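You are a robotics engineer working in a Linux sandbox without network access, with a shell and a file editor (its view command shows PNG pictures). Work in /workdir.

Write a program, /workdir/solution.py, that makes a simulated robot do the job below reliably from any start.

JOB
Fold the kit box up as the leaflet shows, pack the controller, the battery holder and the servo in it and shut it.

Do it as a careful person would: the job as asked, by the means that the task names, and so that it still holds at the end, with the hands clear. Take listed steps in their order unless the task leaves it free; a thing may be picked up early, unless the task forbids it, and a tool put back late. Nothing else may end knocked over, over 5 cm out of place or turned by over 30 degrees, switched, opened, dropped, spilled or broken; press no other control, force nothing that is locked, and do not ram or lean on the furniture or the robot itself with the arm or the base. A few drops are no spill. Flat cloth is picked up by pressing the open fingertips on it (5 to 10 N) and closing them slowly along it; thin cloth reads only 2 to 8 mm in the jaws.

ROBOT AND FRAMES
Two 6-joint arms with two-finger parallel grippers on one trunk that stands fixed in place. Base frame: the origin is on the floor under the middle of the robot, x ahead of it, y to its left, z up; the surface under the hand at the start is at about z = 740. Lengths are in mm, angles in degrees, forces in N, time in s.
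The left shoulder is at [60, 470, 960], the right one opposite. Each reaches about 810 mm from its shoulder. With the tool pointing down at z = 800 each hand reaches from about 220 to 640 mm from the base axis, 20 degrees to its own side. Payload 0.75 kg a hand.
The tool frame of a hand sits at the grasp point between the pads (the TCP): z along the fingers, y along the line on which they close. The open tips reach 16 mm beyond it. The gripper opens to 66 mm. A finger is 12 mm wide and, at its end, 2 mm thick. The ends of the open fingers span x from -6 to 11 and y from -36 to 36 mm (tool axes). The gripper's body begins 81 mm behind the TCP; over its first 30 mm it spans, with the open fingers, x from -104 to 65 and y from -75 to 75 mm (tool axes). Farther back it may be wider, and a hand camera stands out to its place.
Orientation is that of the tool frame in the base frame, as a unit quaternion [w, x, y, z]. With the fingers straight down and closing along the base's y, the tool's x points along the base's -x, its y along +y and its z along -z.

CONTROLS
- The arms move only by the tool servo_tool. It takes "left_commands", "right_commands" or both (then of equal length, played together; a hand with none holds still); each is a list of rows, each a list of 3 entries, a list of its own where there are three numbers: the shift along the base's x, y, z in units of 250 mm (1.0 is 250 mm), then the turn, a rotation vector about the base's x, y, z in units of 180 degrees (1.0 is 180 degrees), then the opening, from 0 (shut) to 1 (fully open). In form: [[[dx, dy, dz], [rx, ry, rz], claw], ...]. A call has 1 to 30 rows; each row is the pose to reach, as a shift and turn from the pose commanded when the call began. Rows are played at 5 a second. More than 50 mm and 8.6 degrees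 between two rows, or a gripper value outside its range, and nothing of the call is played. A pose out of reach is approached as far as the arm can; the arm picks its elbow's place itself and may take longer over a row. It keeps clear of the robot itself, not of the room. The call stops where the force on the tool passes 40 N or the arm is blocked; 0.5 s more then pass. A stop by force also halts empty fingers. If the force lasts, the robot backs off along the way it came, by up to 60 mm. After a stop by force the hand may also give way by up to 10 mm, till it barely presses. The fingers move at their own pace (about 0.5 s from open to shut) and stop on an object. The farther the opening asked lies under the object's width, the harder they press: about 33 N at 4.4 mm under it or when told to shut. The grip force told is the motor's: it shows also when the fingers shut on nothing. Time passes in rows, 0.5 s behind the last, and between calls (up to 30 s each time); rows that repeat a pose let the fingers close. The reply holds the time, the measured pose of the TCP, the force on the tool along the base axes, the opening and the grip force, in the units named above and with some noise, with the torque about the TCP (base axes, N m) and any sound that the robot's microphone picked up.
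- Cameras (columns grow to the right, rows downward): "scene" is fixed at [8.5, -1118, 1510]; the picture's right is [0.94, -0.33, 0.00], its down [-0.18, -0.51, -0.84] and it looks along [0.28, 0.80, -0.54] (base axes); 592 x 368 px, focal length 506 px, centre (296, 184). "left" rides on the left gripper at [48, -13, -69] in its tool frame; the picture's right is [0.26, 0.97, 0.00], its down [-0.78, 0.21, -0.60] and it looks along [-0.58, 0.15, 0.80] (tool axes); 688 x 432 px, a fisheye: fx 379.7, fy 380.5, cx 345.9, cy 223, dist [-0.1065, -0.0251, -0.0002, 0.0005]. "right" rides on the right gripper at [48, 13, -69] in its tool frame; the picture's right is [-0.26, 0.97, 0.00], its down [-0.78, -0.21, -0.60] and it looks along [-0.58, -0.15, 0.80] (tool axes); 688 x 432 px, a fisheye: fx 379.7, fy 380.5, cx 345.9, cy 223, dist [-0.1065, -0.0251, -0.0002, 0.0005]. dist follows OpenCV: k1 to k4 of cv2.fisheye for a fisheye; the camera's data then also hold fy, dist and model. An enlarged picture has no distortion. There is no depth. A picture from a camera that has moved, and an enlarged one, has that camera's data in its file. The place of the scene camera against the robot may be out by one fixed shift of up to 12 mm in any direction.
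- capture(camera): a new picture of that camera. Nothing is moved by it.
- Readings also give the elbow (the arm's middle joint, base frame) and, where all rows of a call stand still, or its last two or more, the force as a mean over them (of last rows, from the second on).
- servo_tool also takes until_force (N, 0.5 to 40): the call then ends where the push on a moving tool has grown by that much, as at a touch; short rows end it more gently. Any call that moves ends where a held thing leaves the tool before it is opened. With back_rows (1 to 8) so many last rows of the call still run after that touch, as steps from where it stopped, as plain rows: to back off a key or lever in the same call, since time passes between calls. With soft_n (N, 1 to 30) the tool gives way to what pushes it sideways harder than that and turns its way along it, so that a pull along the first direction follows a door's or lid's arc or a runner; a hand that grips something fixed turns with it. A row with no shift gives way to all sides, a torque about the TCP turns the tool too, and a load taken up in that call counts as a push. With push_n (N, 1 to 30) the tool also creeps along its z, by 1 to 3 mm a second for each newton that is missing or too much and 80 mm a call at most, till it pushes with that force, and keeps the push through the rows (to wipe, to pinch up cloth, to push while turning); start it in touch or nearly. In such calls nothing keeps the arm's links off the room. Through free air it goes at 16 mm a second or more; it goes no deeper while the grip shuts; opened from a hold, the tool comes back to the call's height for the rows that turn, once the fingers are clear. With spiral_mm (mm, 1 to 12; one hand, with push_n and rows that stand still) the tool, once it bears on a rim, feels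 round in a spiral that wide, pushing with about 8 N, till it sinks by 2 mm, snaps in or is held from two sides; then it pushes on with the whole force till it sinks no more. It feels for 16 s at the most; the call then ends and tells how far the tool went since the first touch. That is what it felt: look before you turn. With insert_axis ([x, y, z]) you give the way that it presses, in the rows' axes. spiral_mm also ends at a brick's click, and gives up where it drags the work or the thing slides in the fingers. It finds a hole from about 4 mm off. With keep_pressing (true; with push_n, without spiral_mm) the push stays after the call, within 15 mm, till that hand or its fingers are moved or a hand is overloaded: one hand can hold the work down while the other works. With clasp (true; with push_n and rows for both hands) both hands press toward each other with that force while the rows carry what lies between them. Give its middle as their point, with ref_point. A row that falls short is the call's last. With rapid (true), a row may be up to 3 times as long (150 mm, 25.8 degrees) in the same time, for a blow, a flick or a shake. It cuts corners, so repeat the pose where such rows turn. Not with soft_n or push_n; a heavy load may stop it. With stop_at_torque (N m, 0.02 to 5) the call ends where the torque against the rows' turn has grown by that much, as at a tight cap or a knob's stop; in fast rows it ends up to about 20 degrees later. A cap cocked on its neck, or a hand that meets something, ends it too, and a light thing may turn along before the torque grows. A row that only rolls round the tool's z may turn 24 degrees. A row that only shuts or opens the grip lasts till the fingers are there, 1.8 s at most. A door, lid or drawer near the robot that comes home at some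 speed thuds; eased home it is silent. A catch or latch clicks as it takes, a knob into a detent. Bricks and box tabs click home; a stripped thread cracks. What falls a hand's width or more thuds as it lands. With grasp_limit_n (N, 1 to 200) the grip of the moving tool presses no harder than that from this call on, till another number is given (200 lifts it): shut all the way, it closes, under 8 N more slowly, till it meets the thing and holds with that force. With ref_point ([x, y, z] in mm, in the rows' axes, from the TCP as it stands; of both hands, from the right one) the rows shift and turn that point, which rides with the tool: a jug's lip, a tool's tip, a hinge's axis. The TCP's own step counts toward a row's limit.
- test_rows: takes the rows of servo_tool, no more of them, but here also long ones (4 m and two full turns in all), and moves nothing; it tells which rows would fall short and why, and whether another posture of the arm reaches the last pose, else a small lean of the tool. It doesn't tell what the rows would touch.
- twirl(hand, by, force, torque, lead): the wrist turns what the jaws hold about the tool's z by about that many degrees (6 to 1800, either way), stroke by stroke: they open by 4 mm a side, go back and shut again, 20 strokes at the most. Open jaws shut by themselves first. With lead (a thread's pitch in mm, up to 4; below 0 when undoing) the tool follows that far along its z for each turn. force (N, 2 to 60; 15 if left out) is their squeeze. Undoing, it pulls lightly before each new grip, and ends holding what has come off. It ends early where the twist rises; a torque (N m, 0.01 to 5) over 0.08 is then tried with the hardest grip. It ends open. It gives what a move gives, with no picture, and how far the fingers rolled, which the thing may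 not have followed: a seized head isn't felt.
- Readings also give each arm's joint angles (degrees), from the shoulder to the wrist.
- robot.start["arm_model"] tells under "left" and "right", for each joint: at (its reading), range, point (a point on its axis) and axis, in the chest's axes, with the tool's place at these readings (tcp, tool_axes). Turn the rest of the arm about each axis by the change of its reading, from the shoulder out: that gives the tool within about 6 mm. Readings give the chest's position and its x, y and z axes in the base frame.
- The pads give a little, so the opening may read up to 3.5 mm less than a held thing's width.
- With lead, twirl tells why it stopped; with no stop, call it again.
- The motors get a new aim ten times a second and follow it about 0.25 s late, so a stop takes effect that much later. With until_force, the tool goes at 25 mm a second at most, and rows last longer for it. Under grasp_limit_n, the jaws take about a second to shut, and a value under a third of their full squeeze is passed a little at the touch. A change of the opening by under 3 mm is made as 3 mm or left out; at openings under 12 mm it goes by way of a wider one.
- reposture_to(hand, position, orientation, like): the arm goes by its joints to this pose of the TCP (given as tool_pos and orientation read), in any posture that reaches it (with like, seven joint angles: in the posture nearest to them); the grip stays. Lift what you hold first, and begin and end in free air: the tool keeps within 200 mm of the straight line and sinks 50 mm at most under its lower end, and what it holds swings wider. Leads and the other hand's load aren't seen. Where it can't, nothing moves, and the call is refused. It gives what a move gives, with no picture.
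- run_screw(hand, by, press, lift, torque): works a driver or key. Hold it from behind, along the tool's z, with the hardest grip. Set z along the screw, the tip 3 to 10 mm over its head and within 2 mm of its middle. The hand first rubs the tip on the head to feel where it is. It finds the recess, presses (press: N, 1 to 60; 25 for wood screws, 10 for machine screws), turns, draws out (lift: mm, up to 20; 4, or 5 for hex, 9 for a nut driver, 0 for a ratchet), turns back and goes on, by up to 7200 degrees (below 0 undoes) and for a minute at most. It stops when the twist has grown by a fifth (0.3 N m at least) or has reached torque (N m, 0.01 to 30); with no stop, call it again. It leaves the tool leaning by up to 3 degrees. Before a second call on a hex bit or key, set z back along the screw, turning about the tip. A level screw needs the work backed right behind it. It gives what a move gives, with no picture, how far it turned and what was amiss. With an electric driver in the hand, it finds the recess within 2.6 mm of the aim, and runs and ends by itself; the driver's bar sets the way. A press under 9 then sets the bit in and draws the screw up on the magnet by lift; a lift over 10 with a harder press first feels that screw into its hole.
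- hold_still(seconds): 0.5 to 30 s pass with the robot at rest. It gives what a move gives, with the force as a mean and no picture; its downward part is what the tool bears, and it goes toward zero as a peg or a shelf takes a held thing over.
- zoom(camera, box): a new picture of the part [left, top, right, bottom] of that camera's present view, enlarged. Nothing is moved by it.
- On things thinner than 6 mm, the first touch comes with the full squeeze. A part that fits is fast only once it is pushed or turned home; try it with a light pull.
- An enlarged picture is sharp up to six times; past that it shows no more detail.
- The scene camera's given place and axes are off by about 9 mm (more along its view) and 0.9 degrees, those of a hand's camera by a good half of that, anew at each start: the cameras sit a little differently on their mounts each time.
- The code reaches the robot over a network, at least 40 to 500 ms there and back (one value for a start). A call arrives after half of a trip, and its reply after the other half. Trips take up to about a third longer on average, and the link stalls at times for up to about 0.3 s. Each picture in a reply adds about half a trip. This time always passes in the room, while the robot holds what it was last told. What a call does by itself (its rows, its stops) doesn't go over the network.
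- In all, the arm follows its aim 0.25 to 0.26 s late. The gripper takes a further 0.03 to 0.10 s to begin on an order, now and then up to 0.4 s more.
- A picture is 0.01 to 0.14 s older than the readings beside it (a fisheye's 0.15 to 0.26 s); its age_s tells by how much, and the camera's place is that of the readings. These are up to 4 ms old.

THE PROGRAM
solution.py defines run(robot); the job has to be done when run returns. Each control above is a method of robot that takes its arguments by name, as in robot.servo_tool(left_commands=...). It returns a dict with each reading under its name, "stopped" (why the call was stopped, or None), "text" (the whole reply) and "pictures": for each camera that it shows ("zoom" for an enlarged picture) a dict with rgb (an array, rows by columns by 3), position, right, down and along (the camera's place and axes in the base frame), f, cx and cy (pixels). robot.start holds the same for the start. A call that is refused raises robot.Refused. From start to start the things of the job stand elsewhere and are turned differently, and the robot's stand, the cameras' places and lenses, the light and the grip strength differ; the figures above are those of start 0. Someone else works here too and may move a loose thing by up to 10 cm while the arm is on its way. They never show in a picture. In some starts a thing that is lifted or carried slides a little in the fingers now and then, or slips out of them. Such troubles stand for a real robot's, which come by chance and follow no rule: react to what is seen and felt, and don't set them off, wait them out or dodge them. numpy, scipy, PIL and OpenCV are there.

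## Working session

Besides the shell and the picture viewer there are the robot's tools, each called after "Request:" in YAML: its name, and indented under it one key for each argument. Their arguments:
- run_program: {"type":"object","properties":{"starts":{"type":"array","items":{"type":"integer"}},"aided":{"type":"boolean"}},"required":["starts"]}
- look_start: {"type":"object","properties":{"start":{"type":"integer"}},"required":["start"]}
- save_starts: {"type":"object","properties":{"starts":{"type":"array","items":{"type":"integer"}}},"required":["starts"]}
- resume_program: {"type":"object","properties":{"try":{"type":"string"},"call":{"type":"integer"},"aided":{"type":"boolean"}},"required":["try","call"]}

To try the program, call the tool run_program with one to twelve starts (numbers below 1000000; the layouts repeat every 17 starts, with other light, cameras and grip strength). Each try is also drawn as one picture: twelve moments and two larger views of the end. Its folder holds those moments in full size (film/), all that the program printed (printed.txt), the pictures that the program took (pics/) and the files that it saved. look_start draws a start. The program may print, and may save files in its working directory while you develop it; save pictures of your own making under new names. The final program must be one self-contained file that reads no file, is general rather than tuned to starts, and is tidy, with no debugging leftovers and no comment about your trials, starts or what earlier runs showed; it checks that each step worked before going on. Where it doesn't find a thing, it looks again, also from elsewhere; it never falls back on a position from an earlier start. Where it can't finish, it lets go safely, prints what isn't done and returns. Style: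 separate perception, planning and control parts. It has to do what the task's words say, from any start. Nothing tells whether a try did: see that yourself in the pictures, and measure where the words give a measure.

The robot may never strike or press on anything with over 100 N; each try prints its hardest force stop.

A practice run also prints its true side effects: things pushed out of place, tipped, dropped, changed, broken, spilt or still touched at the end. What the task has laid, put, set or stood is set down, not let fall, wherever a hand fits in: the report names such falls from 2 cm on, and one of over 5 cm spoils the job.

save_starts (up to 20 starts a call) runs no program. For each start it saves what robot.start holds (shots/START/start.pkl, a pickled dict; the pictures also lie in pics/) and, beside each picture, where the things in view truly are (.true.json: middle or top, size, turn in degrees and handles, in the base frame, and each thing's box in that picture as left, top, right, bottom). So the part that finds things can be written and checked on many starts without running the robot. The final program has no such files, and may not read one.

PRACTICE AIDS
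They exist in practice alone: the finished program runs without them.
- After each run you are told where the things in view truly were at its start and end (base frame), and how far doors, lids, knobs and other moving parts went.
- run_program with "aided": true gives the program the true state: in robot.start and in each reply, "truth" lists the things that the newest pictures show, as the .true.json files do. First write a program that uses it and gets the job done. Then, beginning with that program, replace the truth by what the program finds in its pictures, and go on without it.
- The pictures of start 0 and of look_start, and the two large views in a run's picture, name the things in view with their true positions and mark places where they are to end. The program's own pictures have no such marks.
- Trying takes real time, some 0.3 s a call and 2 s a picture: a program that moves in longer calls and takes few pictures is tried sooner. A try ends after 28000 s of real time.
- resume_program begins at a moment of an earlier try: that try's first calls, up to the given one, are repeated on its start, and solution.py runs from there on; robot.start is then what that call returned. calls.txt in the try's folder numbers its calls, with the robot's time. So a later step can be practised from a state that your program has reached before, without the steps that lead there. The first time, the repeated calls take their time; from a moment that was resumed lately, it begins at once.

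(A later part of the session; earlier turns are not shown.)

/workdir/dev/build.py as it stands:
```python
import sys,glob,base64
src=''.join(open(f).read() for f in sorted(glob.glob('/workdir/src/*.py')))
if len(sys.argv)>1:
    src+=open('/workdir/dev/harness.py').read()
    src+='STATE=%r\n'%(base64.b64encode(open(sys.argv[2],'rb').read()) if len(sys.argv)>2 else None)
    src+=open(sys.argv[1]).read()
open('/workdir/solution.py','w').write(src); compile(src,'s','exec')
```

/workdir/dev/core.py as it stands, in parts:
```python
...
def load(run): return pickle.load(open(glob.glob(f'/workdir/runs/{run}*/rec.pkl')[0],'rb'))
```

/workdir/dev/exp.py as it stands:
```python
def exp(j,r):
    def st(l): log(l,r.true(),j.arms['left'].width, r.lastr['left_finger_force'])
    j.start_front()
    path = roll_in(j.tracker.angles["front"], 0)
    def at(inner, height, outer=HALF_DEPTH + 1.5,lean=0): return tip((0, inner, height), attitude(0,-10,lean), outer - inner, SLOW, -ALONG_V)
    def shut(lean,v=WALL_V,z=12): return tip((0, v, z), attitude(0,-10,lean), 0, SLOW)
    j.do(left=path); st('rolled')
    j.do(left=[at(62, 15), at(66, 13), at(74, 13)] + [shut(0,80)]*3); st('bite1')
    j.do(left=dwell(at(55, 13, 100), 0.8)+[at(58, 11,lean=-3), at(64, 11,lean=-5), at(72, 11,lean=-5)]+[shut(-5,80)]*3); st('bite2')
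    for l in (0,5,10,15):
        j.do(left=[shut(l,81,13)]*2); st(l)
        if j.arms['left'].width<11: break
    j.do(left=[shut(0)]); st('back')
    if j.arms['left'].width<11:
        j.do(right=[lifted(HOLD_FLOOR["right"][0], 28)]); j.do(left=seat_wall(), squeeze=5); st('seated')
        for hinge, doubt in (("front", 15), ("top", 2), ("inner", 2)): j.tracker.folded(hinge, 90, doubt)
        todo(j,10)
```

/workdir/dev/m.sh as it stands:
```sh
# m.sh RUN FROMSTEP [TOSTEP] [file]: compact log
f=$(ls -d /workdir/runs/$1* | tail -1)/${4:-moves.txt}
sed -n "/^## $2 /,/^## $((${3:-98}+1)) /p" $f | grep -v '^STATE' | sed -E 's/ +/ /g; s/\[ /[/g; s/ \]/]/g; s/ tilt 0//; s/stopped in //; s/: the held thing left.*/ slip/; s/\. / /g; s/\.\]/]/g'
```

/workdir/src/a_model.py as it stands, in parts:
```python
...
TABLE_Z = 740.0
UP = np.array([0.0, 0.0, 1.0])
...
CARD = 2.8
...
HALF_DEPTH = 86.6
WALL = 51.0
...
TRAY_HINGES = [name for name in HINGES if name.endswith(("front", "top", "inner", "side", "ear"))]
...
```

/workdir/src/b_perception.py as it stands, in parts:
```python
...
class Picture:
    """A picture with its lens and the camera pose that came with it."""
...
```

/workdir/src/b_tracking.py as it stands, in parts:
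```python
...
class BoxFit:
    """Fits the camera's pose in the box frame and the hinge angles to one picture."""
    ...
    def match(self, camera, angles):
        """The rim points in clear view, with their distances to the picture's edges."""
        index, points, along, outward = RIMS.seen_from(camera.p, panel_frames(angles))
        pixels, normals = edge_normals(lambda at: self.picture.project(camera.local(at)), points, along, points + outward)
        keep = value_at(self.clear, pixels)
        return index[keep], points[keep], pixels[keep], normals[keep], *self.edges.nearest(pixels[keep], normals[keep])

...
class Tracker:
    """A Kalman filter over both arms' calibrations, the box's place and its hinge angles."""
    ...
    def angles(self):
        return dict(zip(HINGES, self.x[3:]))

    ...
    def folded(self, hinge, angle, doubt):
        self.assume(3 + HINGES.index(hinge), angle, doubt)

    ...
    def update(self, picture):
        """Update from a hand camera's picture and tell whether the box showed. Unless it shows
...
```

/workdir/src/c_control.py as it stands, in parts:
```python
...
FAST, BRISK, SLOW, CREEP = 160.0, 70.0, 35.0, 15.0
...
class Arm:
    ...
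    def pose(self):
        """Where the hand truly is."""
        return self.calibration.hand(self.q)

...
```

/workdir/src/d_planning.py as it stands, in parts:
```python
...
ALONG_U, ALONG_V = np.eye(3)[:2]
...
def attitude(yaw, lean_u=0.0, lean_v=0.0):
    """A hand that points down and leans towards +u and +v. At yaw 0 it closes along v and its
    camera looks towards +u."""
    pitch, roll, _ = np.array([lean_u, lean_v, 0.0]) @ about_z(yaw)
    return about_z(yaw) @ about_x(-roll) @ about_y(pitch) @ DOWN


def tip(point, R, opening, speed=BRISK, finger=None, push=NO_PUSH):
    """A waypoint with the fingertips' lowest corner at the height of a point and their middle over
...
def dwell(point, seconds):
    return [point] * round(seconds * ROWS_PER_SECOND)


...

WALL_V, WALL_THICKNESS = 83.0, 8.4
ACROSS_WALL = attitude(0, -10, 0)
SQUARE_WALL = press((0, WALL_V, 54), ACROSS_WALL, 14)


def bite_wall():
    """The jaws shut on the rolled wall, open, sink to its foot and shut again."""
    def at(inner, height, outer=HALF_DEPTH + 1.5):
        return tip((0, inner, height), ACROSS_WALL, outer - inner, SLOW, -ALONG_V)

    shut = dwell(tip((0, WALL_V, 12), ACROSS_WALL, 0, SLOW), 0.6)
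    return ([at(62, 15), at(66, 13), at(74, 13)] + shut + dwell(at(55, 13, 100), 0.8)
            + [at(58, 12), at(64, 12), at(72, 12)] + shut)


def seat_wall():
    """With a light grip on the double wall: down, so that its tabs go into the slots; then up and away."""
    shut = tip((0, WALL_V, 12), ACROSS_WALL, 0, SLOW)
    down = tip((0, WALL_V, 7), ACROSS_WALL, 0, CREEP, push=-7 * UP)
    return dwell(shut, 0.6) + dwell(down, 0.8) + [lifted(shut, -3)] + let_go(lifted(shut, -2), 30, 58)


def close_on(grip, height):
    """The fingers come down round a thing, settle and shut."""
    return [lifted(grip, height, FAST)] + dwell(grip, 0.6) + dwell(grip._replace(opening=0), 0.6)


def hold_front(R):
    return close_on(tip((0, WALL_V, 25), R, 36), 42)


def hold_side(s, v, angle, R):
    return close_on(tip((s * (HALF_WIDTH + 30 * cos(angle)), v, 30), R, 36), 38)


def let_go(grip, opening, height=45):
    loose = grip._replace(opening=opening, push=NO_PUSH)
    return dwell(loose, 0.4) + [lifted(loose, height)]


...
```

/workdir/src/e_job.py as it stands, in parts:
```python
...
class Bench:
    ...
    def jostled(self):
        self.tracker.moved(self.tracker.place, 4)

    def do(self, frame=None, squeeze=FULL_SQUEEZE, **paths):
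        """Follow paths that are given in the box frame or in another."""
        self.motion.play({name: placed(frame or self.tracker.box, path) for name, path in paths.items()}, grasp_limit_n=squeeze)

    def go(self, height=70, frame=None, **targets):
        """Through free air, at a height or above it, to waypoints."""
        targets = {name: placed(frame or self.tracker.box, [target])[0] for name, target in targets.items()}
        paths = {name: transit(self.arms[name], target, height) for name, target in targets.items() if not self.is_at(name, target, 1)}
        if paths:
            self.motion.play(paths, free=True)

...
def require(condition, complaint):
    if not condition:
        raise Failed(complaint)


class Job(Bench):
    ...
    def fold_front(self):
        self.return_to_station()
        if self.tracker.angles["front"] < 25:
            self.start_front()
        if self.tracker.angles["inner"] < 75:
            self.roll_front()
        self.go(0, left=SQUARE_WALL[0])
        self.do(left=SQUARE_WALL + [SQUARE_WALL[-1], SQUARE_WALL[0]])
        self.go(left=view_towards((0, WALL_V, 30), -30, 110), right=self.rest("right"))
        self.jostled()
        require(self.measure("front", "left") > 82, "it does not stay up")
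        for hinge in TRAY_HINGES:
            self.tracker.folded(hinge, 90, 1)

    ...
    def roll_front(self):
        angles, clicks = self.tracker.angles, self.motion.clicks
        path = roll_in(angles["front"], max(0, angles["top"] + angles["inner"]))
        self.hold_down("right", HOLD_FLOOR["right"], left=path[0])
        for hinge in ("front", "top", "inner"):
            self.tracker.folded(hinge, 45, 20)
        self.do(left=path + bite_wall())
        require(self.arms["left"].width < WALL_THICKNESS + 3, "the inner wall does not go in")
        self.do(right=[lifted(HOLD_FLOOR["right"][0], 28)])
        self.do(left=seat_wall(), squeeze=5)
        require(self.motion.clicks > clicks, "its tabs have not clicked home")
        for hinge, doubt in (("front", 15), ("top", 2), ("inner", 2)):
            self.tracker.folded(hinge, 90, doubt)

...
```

```bash
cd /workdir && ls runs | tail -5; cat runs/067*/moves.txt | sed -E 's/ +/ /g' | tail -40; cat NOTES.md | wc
```

```text
065_start10
065_start6
065_start7
066_start1
067_start1
 83 t185 l~ [-90 53 70] e [ 1.2 -1.8 -1. ] F [ 14 -14 -5] w29.6 0N
 85 t196 l [-92 45 103] e [-0.2 0.6 -2.1] F [-2 3 -9] w29.6 0N
 86 t198 l~ [ 2 182 85] e [2.5 0.3 0.6] F [ 5 -2 6] w65.9 0N
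 87 t201 l [ 1 155 26] e [ 0.7 -0.2 0.9] F [-14 9 6] w65.9 0N
 88 t203 r~ [ 2 -33 26] e [2.1 2.2 0.5] F [-7 -8 6] w0.0 20N
 89 t204 r [ 1 -33 4] e [ 1.2 2.4 -1.3] F [ 5 5 14] w0.0 21N
 90 t209 l [ 1 115 92] e [ 1.3 -0.4 -1.7] F [ 18 -11 -6] w65.9 0N
 91 t210 l~ [ 2 200 75] e [ 2.4 -1.3 -2.3] F [15 -7 -6] w65.9 0N
[92] look l ok 99 0.67 [399.5 -58.7 -5.9] T402,-64,-6 front=38/37 back=7/8
 !! 94 stopped in row 16 (left hand): the held thing left the tool; the commanded pose is now the measured one []
 94 t219 l [ 2 76 33] e [1.7 2.4 7.1] F [-7 9 0] w25.4 7N
rolled box [402, -65, 741] -6 tilt 0 front=89 top=98 inner=33 back=8 lid=-2 fs=90 ffe=90 fbe=91 ns=90 nfe=90 nbe=91 25.4 7.0
 95 t221 l [ 5 79 22] e [ 4.7 -1. 8.8] F [-16 21 13] w18.3 25N
bite1 box [402, -65, 741] -7 tilt 0 front=89 top=96 inner=63 back=8 lid=-2 fs=90 ffe=90 fbe=91 ns=90 nfe=90 nbe=91 18.3 25.2
 96 t224 l [ 1 76 13] e [ 1.1 -3.7 0.4] F [ 15 -21 -3] w22.6 24N
bite2 box [403, -66, 742] -7 tilt 0 front=89 top=96 inner=64 back=8 lid=-2 fs=90 ffe=90 fbe=90 ns=90 nfe=90 nbe=91 22.6 24.5
 97 t226 l [ 1 80 14] e [ 1.1 -0.9 0.5] F [ 16 -20 -4] w12.9 18N
0 box [402, -67, 741] -7 tilt 0 front=89 top=72 inner=101 back=8 fs=90 ffe=90 fbe=90 ns=90 nfe=90 nbe=91 12.9 18.2
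 98 t228 l [ 1 81 14] e [ 0.9 -0.4 0.2] F [ 16 -19 -4] w9.0 26N
5 box [402, -68, 742] -7 tilt 0 front=90 top=70 inner=110 back=9 fs=90 ffe=90 fbe=90 ns=90 nfe=90 nbe=91 9.0 25.8
 99 t229 l [ 0 82 14] e [-0.1 -0.9 0.7] F [-17 19 6] w8.6 26N
back box [402, -67, 741] -6 tilt 0 front=90 top=76 inner=104 back=8 lid=-2 fs=90 ffe=90 fbe=90 ns=90 nfe=90 nbe=91 8.6 26.1
 100 t230 r [ -3 -36 37] e [-2.7 -1.5 -5.9] F [ 9 10 -8] w0.0 20N
 !! 101 ['heard: click, click']
 101 t234 l [-1 84 63] e [-0.5 0.8 -6.1] F [-3 3 -9] w30.4 0N
seated box [402, -65, 741] -6 tilt 0 front=90 top=82 inner=97 back=8 lid=-2 fs=90 ffe=90 fbe=90 ns=90 nfe=90 nbe=91 30.4 0.0
## 10 roll in the front wall
 102 t236 l~ [-3 83 57] e [-3.3 -0.1 -7.5] F [-1 3 3] w6.6 0N
 103 t237 l [-1 82 67] e [-0.7 -0.5 2.4] F [ 5 -4 -7] w0.0 1N
 104 t241 l~ [-60 118 112] e [ 1.7 -0.9 2.1] F [ 14 -15 -3] w65.9 0N
 104 t241 r~ [ -3 -254 129] e [ 1.1 -1. -3.4] F [11 6 -4] w65.9 0N
[105] look l ok 139 0.56 [400.1 -71.2 -5.6] T402,-65,-6 front=74/90 top=90/82 inner=90/97 ffe=84/90 nfe=86/90
todo:1951 fold_front:1742 require:1502 Failed('it does not stay up')
     38    1174    6722
```

```bash
cd /workdir && cat dev/v2.py; cat dev/core.py; cat dev/mont.py; ls runs/067_start1
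```

```text
from core import *
import time,json
for st in range(17):
    S=pickle.load(open(f'/workdir/shots/{st}/start.pkl','rb')); P={n:Picture(n,d) for n,d in S['pictures'].items()}
    cal={n:Calibration(n,S) for n in SIDES}; seat=[cal[n].seat_camera(P[n]) for n in SIDES]; T=Tracker(cal)
    t0=time.time(); pl=locate_box(P['scene'],P['scene'].told,T.angles,(360,-100),np.arange(-180,180,6)); t1=time.time()
    b=json.load(open(f'/workdir/shots/{st}/pics/000_scene.true.json'))['things'][0]; tr=np.r_[b['centre'][:2],wrap(b['yaw']+180)]
    T.moved(pl,30); o=[]
    for n in ('right','left'): o.append((T.update(P[n]),T.sighting.count,round(float(T.sighting.support),2)))
    print(st,seat,'%.1f'%(t1-t0),(pl-tr).round(),o,(T.place-tr).round())
import glob,pickle,sys,types
for f in sorted(glob.glob('/workdir/src/*.py')): exec(compile(open(f).read(),f,'exec'))
sys.modules['kit']=sys.modules[__name__]
np.set_printoptions(precision=2,suppress=True,linewidth=200,floatmode='fixed')
import os; os.system('rm -f /tmp/a.png')
def load(run): return pickle.load(open(glob.glob(f'/workdir/runs/{run}*/rec.pkl')[0],'rb'))
import os; os.system("rm -f /tmp/a.png")
import sys,cv2,numpy as np
cols=int(sys.argv[1]); sc=float(sys.argv[2]); ims=[cv2.imread(f) for f in sys.argv[3:]]
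h=max(i.shape[0] for i in ims); w=max(i.shape[1] for i in ims); o=[]
for i,f in zip(ims,sys.argv[3:]):
    c=np.zeros((h,w,3),np.uint8); c[:i.shape[0],:i.shape[1]]=i
    c=cv2.resize(c,None,fx=sc,fy=sc,interpolation=cv2.INTER_AREA if sc<1 else cv2.INTER_CUBIC)
    cv2.putText(c,f.split('/')[-1][:-4],(3,14),0,0.5,(0,255,255),1); o.append(c)
while len(o)%cols: o.append(o[0]*0)
cv2.imwrite('/tmp/a.png',np.vstack([np.hstack(o[i:i+cols]) for i in range(0,len(o),cols)]))
c092_left.jpg
c105_left.jpg
calls.txt
film
film.png
log.txt
moves.txt
pics
printed.txt
rec.pkl
solution.py
```

```bash
cd /workdir && cat > dev/ov.py <<'EOF'
# ov.py RUN n [n...]: redo looks of a run and draw the fit (green on edge, red not)
from core import *
rec=load(sys.argv[1]); out=[]
for n in map(int,sys.argv[2:]):
    L=[l for l in rec['looks'] if l['n']==n][0]; _,c,p,truth=[x for x in rec['pics'] if x[0]==n][0]
    cal=rec['cal']; T=Tracker(cal); T.x,T.P=L['x'].copy(),L['P'].copy()
    for name,part in T.parts.items(): cal[name].errors=T.x[part].copy()
    pic=Picture(c,p); ok=T.update(pic); s=T.sighting; fit=BoxFit(pic)
    im=cv2.resize(p['rgb'][...,::-1].copy(),None,fx=1.5,fy=1.5)
    idx,pts,px,nm,ac,d=fit.match(s.camera,s.angles)
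    for q,e in zip(px,d): cv2.circle(im,tuple((q*1.5).astype(int)),2,(0,255,0) if e<2.5 else (0,0,255),-1)
    for q in fit.edges.pixels[::3]: cv2.circle(im,tuple((q*1.5).astype(int)),0,(255,0,0),-1)
    print(n,ok,s.count,round(s.support,2),T.place,{h:round(a) for h,a in T.angles.items() if abs(a)>2}); out.append(im)
cv2.imwrite('/tmp/a.png',np.vstack(out))
EOF
cd dev && python3 ov.py 067 105
```

```text
105 True 139 0.56 [400.09 -71.19  -5.61] {'front': 74, 'top': 90, 'inner': 90, 'back': 7, 'far side': 84, 'far front ear': 84, 'far back ear': 90, 'near side': 90, 'near front ear': 86, 'near back ear': 91}
```

View /tmp/a.png

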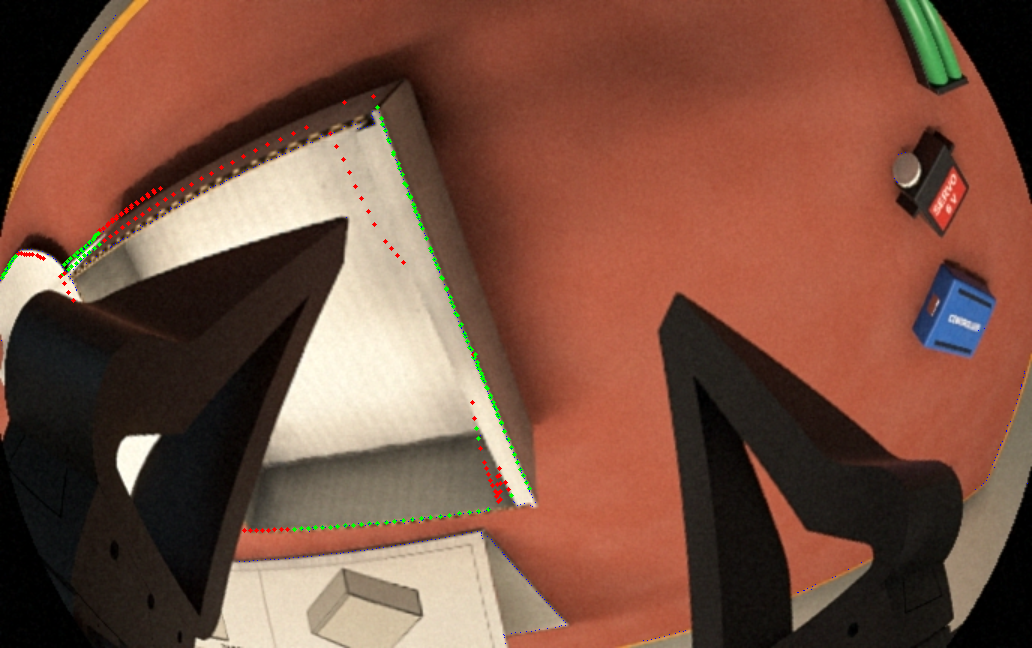

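```bash
cd /workdir && python3 - <<'EOF'
import re
p='src/d_planning.py'; s=open(p).read()
a=s.index('WALL_V, WALL_THICKNESS = 83.0'); b=s.index('def close_on(')
s=s[:a]+'''WALL_V, WALL_THICKNESS = 83.0, 8.4


def round_wall(inner, height, lean=0, outer=HALF_DEPTH + 1.5):
    return tip((0, inner, height), attitude(0, -10, lean), outer - inner, SLOW, -ALONG_V)


def on_wall(v, height, lean=0):
    return tip((0, v, height), attitude(0, -10, lean), 0, SLOW)


def bite_wall():
    return [round_wall(62, 15), round_wall(66, 13), round_wall(74, 13)] + dwell(on_wall(80, 12), 0.6)


def rock_wall():
    """The jaws open, sink to the rolled wall's foot, shut again and rock, which works the inner wall's tabs
    over the floor to their slots."""
    return (dwell(round_wall(55, 13, outer=100), 0.8) + [round_wall(58, 11, -3), round_wall(64, 11, -5), round_wall(72, 11, -5)]
            + dwell(on_wall(80, 12, -5), 0.8) + [point for lean in (0, 5, 8) for point in dwell(on_wall(81, 13, lean), 0.6)]
            + [on_wall(WALL_V, 12)])


def seat_wall():
    """With a light grip on the double wall: down, so that its tabs go into the slots; then up and away."""
    down = on_wall(WALL_V, 7)._replace(speed=CREEP, push=-7 * UP)
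    return dwell(on_wall(WALL_V, 12), 0.6) + dwell(down, 0.8) + [on_wall(WALL_V, 9)] + let_go(on_wall(WALL_V, 10), 30, 66)


def square_wall():
    """Shut fingers press the double wall's top level."""
    return dwell(on_wall(WALL_V, 76), 0.4) + [on_wall(WALL_V, 56)] + dwell(on_wall(WALL_V, 54)._replace(push=-14 * UP), 0.8)


'''+s[b:]
open(p,'w').write(s)
p='src/e_job.py'; s=open(p).read()
a=s.index('        self.go(0, left=SQUARE_WALL[0])'); b=s.index('        for hinge in TRAY_HINGES')
s=s[:a]+'''        self.do(left=square_wall())
        require(abs(self.arms["left"].pose.p[2] - TABLE_Z - WALL - CARD) < 7, "it does not stay up")
        self.do(left=square_wall()[:1])
        self.jostled()
'''+s[b:]
s=s.replace('''        self.do(left=path + bite_wall())
        require(self.arms["left"].width < WALL_THICKNESS + 3, "the inner wall does not go in")
''','''        self.do(left=path + bite_wall())
        for _ in range(3):
            if self.arms["left"].width > WALL_THICKNESS + 2.5:
                self.do(left=rock_wall())
        require(self.arms["left"].width < WALL_THICKNESS + 3, "the inner wall does not go in")
''')
s=s.replace('(("front", 15), ("top", 2), ("inner", 2))','(("front", 5), ("top", 5), ("inner", 5))').replace('''        for hinge, doubt in (("front", 5), ("top", 5), ("inner", 5)):
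            self.tracker.folded(hinge, 90, doubt)''','''        for hinge in ("front", "top", "inner"):
            self.tracker.folded(hinge, 90, 5)''')
open(p,'w').write(s)
EOF
echo 'def exp(j,r): todo(j,10)' > dev/exp.py && python3 dev/build.py dev/exp.py runs/066_start1/state_10.pkl
```

```text
(no output)
```

Request:
resume_program:
  try: "066_start1"
  call: 82
  aided: true

```text
start 1: the program ran to its end; ended at 418 s after 102 calls; force stops 0; side effects: none; picture: runs/068_start1/film.png
truly, at the start (base frame, mm): kit box middle [337.0, -179.0, 741.0], turned 155.0 degrees; controller middle [532.0, 182.0, 750.0], turned 60.0 degrees; kit box inside top [336.0, -181.0, 743.0], turned 155.0 degrees; battery holder middle [333.0, 274.0, 750.0], turned -169.0 degrees; servo middle [388.0, 103.0, 750.0], turned 131.0 degrees; kit box front wall middle [385.0, -78.0, 741.0], turned to -0.0 degrees (shut 90.0, open 0.0); kit box right side middle [231.0, -129.0, 741.0], turned to 0.0 degrees (shut 90.0, open 0.0); kit box wall top middle [397.0, -51.0, 741.0], turned to -0.0 degrees (shut 90.0, open 0.0); kit box right front ear middle [279.0, -27.0, 741.0], turned to -0.0 degrees (shut 90.0, open 0.0); kit box inner wall middle [409.0, -26.0, 741.0], turned to -0.0 degrees (shut 90.0, open 0.0); kit box left side middle [443.0, -229.0, 741.0], turned to 0.0 degrees (shut 90.0, open 0.0); kit box back wall middle [289.0, -281.0, 741.0], turned to -0.0 degrees (shut 90.0, open 0.0); kit box left front ear middle [490.0, -127.0, 741.0], turned to -0.0 degrees (shut 90.0, open 0.0); kit box right back ear middle [183.0, -230.0, 741.0], turned to 0.0 degrees (shut 90.0, open 0.0); kit box left back ear middle [395.0, -330.0, 741.0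], turned to 0.0 degrees (shut 90.0, open 0.0); kit box lid middle [243.0, -377.0, 741.0], turned to -0.0 degrees (shut 90.0, open 0.0)
truly, at the end (base frame, mm): kit box wall top middle [388.0, 50.0, 793.0], turned to 83.1 degrees (shut 90.0, open 0.0); kit box inner wall middle [388.0, 46.0, 768.0], turned to 96.0 degrees (shut 90.0, open 0.0); kit box front wall middle [389.0, 53.0, 767.0], turned to 89.5 degrees (shut 90.0, open 0.0); kit box lid flap middle [387.0, 41.0, 768.0], turned to 86.4 degrees (shut 90.0, open 0.0); kit box lid middle [377.0, -40.0, 791.0], turned to 93.4 degrees (shut 90.0, open 0.0); kit box right lid wing middle [292.0, -27.0, 771.0], turned to 92.7 degrees (shut 90.0, open 0.0); kit box right side middle [287.0, -22.0, 767.0], turned to 90.0 degrees (shut 90.0, open 0.0); kit box left side middle [469.0, -45.0, 767.0], turned to 90.0 degrees (shut 90.0, open 0.0); kit box back wall middle [367.0, -120.0, 767.0], turned to 87.6 degrees (shut 90.0, open 0.0); leaflet middle [680.0, -261.0, 873.0], turned -90.0 degrees
truly, parts that move: kit box front wall turns from 90 (shut) to 0 (open) degrees: -0 at the start, -0 to 90.5 on the way, 89.5 at the end; kit box right side turns from 90 (shut) to 0 (open) degrees: 0 at the start, 0 to 91 on the way, 90 at the end; kit box wall top turns from 90 (shut) to 0 (open) degrees: -0 at the start, -0 to 96.7 on the way, 83.1 at the end; kit box right front ear turns from 90 (shut) to 0 (open) degrees: -0 at the start, -0 to 90.1 on the way, 89.6 at the end; kit box inner wall turns from 90 (shut) to 0 (open) degrees: -0 at the start, -0 to 109.4 on the way, 96 at the end; kit box left side turns from 90 (shut) to 0 (open) degrees: 0 at the start, 0 to 90.1 on the way, 90 at the end; kit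 box back wall turns from 90 (shut) to 0 (open) degrees: -0 at the start, -0 to 87.6 on the way, 87.6 at the end; kit box left front ear turns from 90 (shut) to 0 (open) degrees: -0 at the start, -0 to 91.2 on the way, 89.6 at the end
```

```bash
cd /workdir && sh dev/m.sh 068 10
```

```text
## 10 roll in the front wall
 83 t185 l~ [-90 53 71] e [1.4 -1.6 -0.3] F [13 -13 -6] w29.6 0N
 85 t196 l [-91 45 102] e [0.7 0.6 -2.3] F [-2 2 -9] w30.0 0N
 86 t198 l~ [3 182 85] e [2.8 0.2 0.5] F [4 -2 5] w65.9 0N
 87 t201 l [1 155 26] e [0.8 -0.3 1] F [-13 8 5] w65.9 0N
 88 t203 r~ [2 -33 26] e [1.9 2.1 0.3] F [-7 -9 6] w0.0 20N
 89 t204 r [1 -33 4] e [1.3 1.7 -1.6] F [4 2 17] w0.0 20N
 90 t209 l [1 114 91] e [1.2 -0.7 -2.2] F [18 -11 -5] w65.9 0N
 91 t210 l~ [2 199 75] e [2.3 -1.6 -2.3] F [15 -7 -5] w65.9 0N
[92] look l ok 99 0.66 [399.3 -57.9 -5.8] T402,-64,-6 front=39/38 back=6/7
 93 t212 l~ [1 202 74] e [1.3 -0.8 -1] F [15 -6 -6] w44.9 0N
 95 t221 l [4 79 28] e [4.3 -0.7 15.6] F [-17 21 16] w16.0 26N
 96 t228 l [1 83 19] e [0.9 -0.3 6] F [-17 20 6] w9.8 26N
 97 t229 r [-3 -38 41] e [-2.9 -3.2 -2.7] F [4 4 -8] w0.0 20N
 !! 98 ['heard: click, click']
 98 t233 l [0 84 76] e [-0.2 1.1 -1.3] F [-2 4 -8] w30.0 0N
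 99 t236 l [-3 86 50] e [-2.7 3 -4.7] F [-8 9 19] w0.0 19N
 100 t237 l [-1 83 76] e [-0.6 -0.4 -1.1] F [0 -1 -7] w0.0 19N
## 11 fold up the far wing
 101 t238 l~ [-3 86 58] e [-2.9 2.8 -11.2] F [10 -12 -1] w65.9 0N
[102] look l ok 35 0.74 [397.3 -57.3 -6.1] T402,-65,-6 top=90/82 inner=90/97
 103 t241 l [1 82 33] e [1.2 -1.5 6.2] F [0 -2 6] w8.6 26N
 104 t242 l [6 91 36] e [0.7 -0 1.1] F [15 -19 -7] w8.6 26N
 105 t244 l [-2 94 32] e [-2.1 2 -0.6] F [14 -10 11] w8.6 26N
 105 t244 r [14 -43 163] e [-0.6 -0.9 -1.7] F [-1 -1 -9] w65.9 0N
 106 t247 r~ [112 -194 182] e [1 -0.8 1.3] F [-17 -12 -3] w60.1 0N
[107] look r ok 243 0.90 [392.9 -48.9 -13.8] T395,-50,-14 top=90/83 inner=90/98 back=7
 108 t252 r [97 -214 118] e [0.9 0.3 -1.9] F [14 9 -3] w2.7 26N
 110 t264 l [-1 83 32] e [-1.2 -0.3 -0.8] F [-6 5 15] w8.6 26N
 110 t264 r [62 -236 86] e [-0.3 0.9 -1.9] F [-1 0 -9] w65.9 0N
[111] look r ok 44 0.69 [394.4 -49.6 -14] T394,-56,-14 top=90/83 inner=90/98 back=2 fw=70?/93
 112 t267 r~ [12 -196 114] e [-0 0.5 -0.7] F [10 11 -4] w65.9 0N
[113] look r ok 70 0.85 [394.3 -50.2 -14.1] T394,-56,-14 top=90/83 inner=90/98 fw=93/93
## 12 fold up the near wing
 114 t268 l [-11 86 35] e [1.1 1 -0.3] F [-13 14 0] w8.6 26N
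 115 t270 l [-1 95 31] e [-0.6 2.4 -1.3] F [10 -13 10] w8.6 26N
 115 t270 r [-37 -194 166] e [-2 2.1 1.1] F [1 0 -8] w65.9 0N
 116 t272 r~ [-111 -204 170] e [-0.5 0 -0.1] F [5 12 -1] w62.0 0N
[117] look r FAIL 107 0.39 [400 -48 -2] T402,-49,-3 top=90/83 inner=90/98 back=2
 118 t278 r [-97 -221 105] e [-1 0.1 0.2] F [1 1 -9] w2.7 26N
 120 t289 l [0 84 31] e [0.1 0.7 -1.8] F [-4 7 13] w8.6 26N
 120 t289 r [-64 -236 85] e [-2 0.6 -1.7] F [-2 0 -10] w65.5 0N
[121] look r FAIL 49 0.43 [400 -48 -2] T403,-54,-2 top=90/83 inner=90/98 back=0 nw=70?/93
 122 t293 r~ [-13 -196 114] e [-0.7 -0.1 -0.4] F [-12 -8 -1] w65.5 0N
[123] look r ok 90 0.83 [400.8 -47.5 -1.8] T403,-54,-2 top=90/83 inner=90/98 back=1/1 nw=92/93
## 13 fold up the flap
 124 t295 l [-1 95 31] e [-1.4 2.2 -2] F [11 -16 8] w8.6 26N
 124 t295 r [-13 -196 165] e [0.2 0.7 0] F [0 -1 -8] w65.5 0N
 125 t298 r~ [0 -291 190] e [-0.1 0.5 0.7] F [14 5 -1] w59.7 0N
[126] look r ok 142 0.83 [401.2 -47.8 -1.8] T403,-49,-2 top=90/83 inner=90/97 back=1
 127 t303 r [0 -286 131] e [-0.5 3 1] F [3 2 -8] w2.3 26N
 128 t307 r [-1 -266 119] e [-0.9 1 -1.5] F [-10 -11 4] w2.0 26N
 130 t319 r [-1 -266 188] e [-1.3 0.8 -0.9] F [0 0 -9] w65.9 0N
 131 t321 l [-2 86 31] e [-2.3 3.2 -2] F [-13 18 15] w8.6 26N
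[132] look r ok 79 0.83 [401.8 -46.6 -1.8] T402,-51,-2 top=90/83 inner=90/97 back=0/2 flap=80/81
## 14 pack the battery holder
 133 t324 l [-1 214 36] e [1.2 -0.1 0.6] F [11 -13 -8] w8.6 26N
 134 t326 l [1 83 76] e [0.8 -0.3 1.5] F [-2 3 -9] w29.6 0N
 135 t328 l~ [-63 84 113] e [2 -0.9 2.5] F [-2 0 -8] w65.9 0N
 135 t328 r~ [-2 -397 132] e [0.7 -0.4 -1] F [12 8 -3] w65.9 0N
[136] look l ok 166 0.81 [414.7 76.2 -4.4] T407,78,-4 top=90/83 inner=90/96 flap=79/81
 137 t330 l~ [-118 189 83] e [0.7 -0.5 2] F [13 -9 -4] w65.9 0N
[138] scan batt[333 282 11]/333,274,11 serv[430 269 41]/425,256,41
 139 t334 l [-98 199 8] e [-0.6 0.1 2.3] F [-5 3 4] w39.4 18N
 140 t336 l~ [-37 28 21] e [-2.4 0.7 1.5] F [-6 7 3] w39.4 18N
 141 t338 l [-38 29 9] e [-3.3 2.2 -2.5] F [-6 7 3] w39.4 18N
 142 t339 l [-36 28 37] e [-0.6 0.8 0.5] F [-4 2 -9] w50.3 0N
 143 t340 l~ [-49 25 85] e [1.1 -1.8 1.4] F [15 -15 -4] w65.9 0N
[144] scan batt[378 109 -4]/377,102,-5 serv[428 269 41]/425,256,41
## 15 pack the servo
 145 t342 l~ [-63 84 111] e [2 -1.7 0.5] F [10 -10 -5] w65.9 0N
[146] look l ok 187 0.82 [410.7 78.7 -3.9] T407,78,-4 top=90/83 inner=90/96
 147 t345 l~ [-7 182 83] e [-0.7 0.6 1.7] F [4 -2 6] w65.9 0N
[148] scan serv[428 269 41]/425,256,41
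 149 t348 l [6 192 8] e [1.7 1.5 2] F [-6 3 4] w39.4 17N
 150 t351 l~ [39 31 18] e [-2.6 3.8 -1.2] F [-17 13 4] w39.4 18N
 151 t352 l [40 31 7] e [-2.2 3.5 -4.1] F [-15 13 3] w39.4 17N
 152 t354 l [44 27 35] e [1.6 0.5 -0.3] F [-3 3 -8] w50.3 0N
 153 t355 l~ [29 26 84] e [1.8 -0.5 0.1] F [21 -17 -2] w65.9 0N
[154] scan serv[449 107 -6]/442,100,-5
## 16 pack the controller
 155 t357 l~ [-63 85 111] e [2.5 -0.7 0.5] F [14 -11 -2] w65.9 0N
[156] look l ok 189 0.83 [411.9 77.4 -4] T407,78,-4 top=90/83 inner=90/96
 157 t360 l~ [89 212 84] e [0.5 0.1 2.6] F [-21 6 0] w65.9 0N
[158] scan cont[521 297 60]/526,292,59
 159 t363 l [94 227 7] e [0.7 0 0.9] F [4 -2 6] w49.1 18N
 160 t368 l~ [0 -41 20] e [0.1 0.2 2.1] F [0 -2 4] w49.1 18N
 161 t369 l [0 -41 10] e [-0.4 0.4 -0.1] F [4 -5 6] w49.1 18N
 162 t370 l [0 -41 32] e [0.1 0.4 -2.8] F [-4 4 -8] w60.1 0N
 163 t372 l~ [15 -41 86] e [-0 0.4 2] F [-22 22 -1] w65.9 0N
[164] scan serv[450 106 -5]/442,100,-5 cont[412 38 -4]/410,29,-4
## 17 shut the lid
 165 t375 l~ [0 84 61] e [-0.3 0.6 -6.4] F [8 -7 3] w65.9 0N
[166] look l ok 40 0.78 [405.1 85.9 -3.8] T407,78,-4 top=90/83 inner=90/96
 167 t379 l [1 84 28] e [1.1 0.6 2.4] F [2 -3 10] w8.6 26N
 168 t381 l [-12 -33 29] e [-1.1 1.3 -1.3] F [-14 18 0] w8.6 26N
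 169 t383 l [-3 92 26] e [-3.3 0.6 -1.9] F [11 -10 12] w8.6 26N
 169 t383 r [31 -279 164] e [1.6 -0.6 -1.4] F [0 0 -9] w65.9 0N
 170 t386 r~ [0 -284 157] e [-0.4 -0.5 -2.9] F [2 2 4] w65.9 0N
[171] look r ok 109 0.60 [377.4 -30 -7.1] T379,-32,-8 top=89/83 inner=90/97 back=1
 172 t388 r [0 -241 92] e [0.4 -0.6 1.4] F [-9 -5 4] w65.9 0N
 173 t391 l [1 86 25] e [1 2.6 -3.4] F [-6 12 10] w8.6 26N
 173 t391 r [0 -42 207] e [-0.4 -1.5 0.3] F [-8 -13 -2] w65.9 0N
 174 t393 l [-1 83 69] e [-0.7 -0.3 -1.1] F [-2 4 -8] w29.6 0N
 175 t395 l~ [0 70 64] e [0.1 -1.7 -1] F [15 -10 -8] w0.0 20N
 176 t396 l [0 73 48] e [0.2 1.3 -2] F [4 -1 9] w0.0 19N
 177 t398 r [0 21 137] e [-0.3 0 2.2] F [2 1 6] w0.0 21N
 178 t401 r [1 47 79] e [0.5 1.1 2.3] F [-6 -13 5] w0.0 20N
 179 t404 l [1 137 124] e [0.7 -1.7 0.3] F [14 -8 -5] w65.9 0N
 180 t405 r [-4 45 48] e [-3.5 -2 -10.2] F [5 5 11] w0.0 20N
 182 t415 r [-3 47 77] e [-2.8 0 -0.7] F [-3 -1 -9] w0.0 20N
 183 t418 l~ [-27 98 112] e [1.5 -0.5 1.8] F [-12 13 -1] w65.9 0N
 183 t418 r~ [27 -279 133] e [-0.2 -0.1 0.4] F [11 7 -4] w65.9 0N
[184] look l ok 200 0.90 [378.3 -41.6 -6.3] T378,-33,-7 top=89/83 inner=90/96 lid=86/93 flap=79/86
END box [378, -33, 741] -7 front=90 top=83 inner=96 lid=93 flap=86 fs=90 ffe=90 fw=93 ns=90 nfe=90 nw=93
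```

View /workdir/runs/068_start1/film.png

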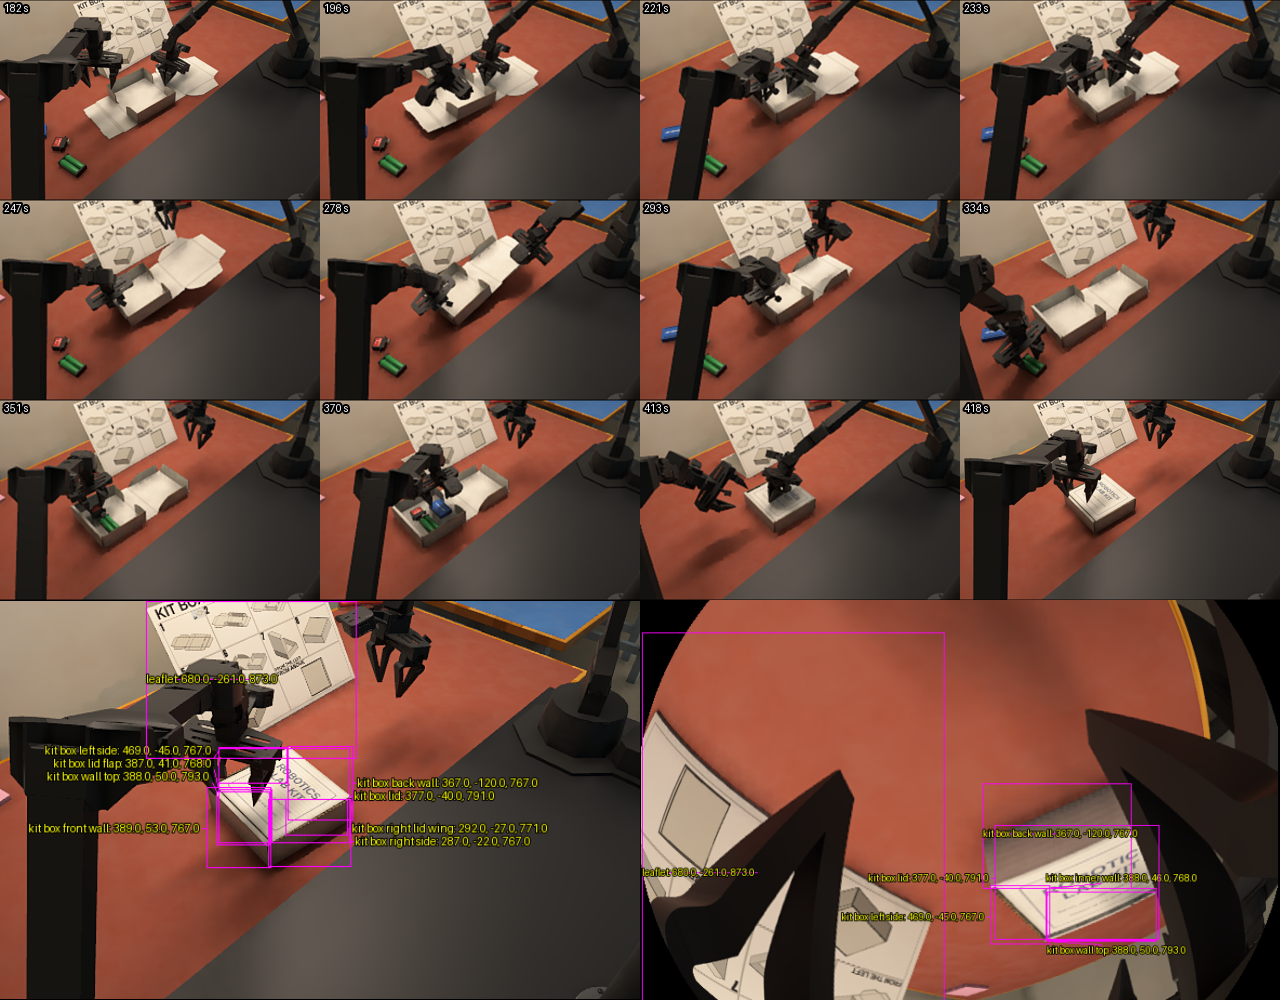

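```bash
cd /workdir/dev && sed -i 's/fx=1.5,fy=1.5/fx=1,fy=1/; s/q\*1.5/q*1/g; s/np.vstack(out)/np.vstack([np.hstack((out+[out[0]*0])[i:i+2]) for i in range(0,len(out),2)]) if len(out)>1 else out[0]/; s/astype(int)),2,/astype(int)),1,/' ov.py && python3 ov.py 068 117 121 171 184
```

```text
117 False 107 0.39 [400.00 -48.00  -2.00] {'floor': 16, 'front': 90, 'top': 90, 'inner': 90, 'far side': 91, 'far front ear': 90, 'far back ear': 90, 'far wing': 93, 'near side': 90, 'near front ear': 90, 'near back ear': 90}
121 False 49 0.43 [400.00 -48.00  -2.00] {'front': 90, 'top': 90, 'inner': 90, 'far side': 91, 'far front ear': 90, 'far back ear': 90, 'far wing': 93, 'near side': 90, 'near front ear': 90, 'near back ear': 90, 'near wing': 70}
171 True 109 0.6 [377.43 -29.97  -7.11] {'floor': 15, 'front': 90, 'top': 89, 'inner': 90, 'flap': 79, 'far side': 91, 'far front ear': 90, 'far back ear': 90, 'far wing': 93, 'near side': 90, 'near front ear': 90, 'near back ear': 90, 'near wing': 92}
184 True 200 0.9 [378.27 -41.59  -6.31] {'front': 90, 'top': 89, 'inner': 90, 'back': 94, 'lid': 86, 'flap': 79, 'far side': 91, 'far front ear': 90, 'far back ear': 90, 'far wing': 93, 'near side': 91, 'near front ear': 90, 'near back ear': 90, 'near wing': 92}
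```

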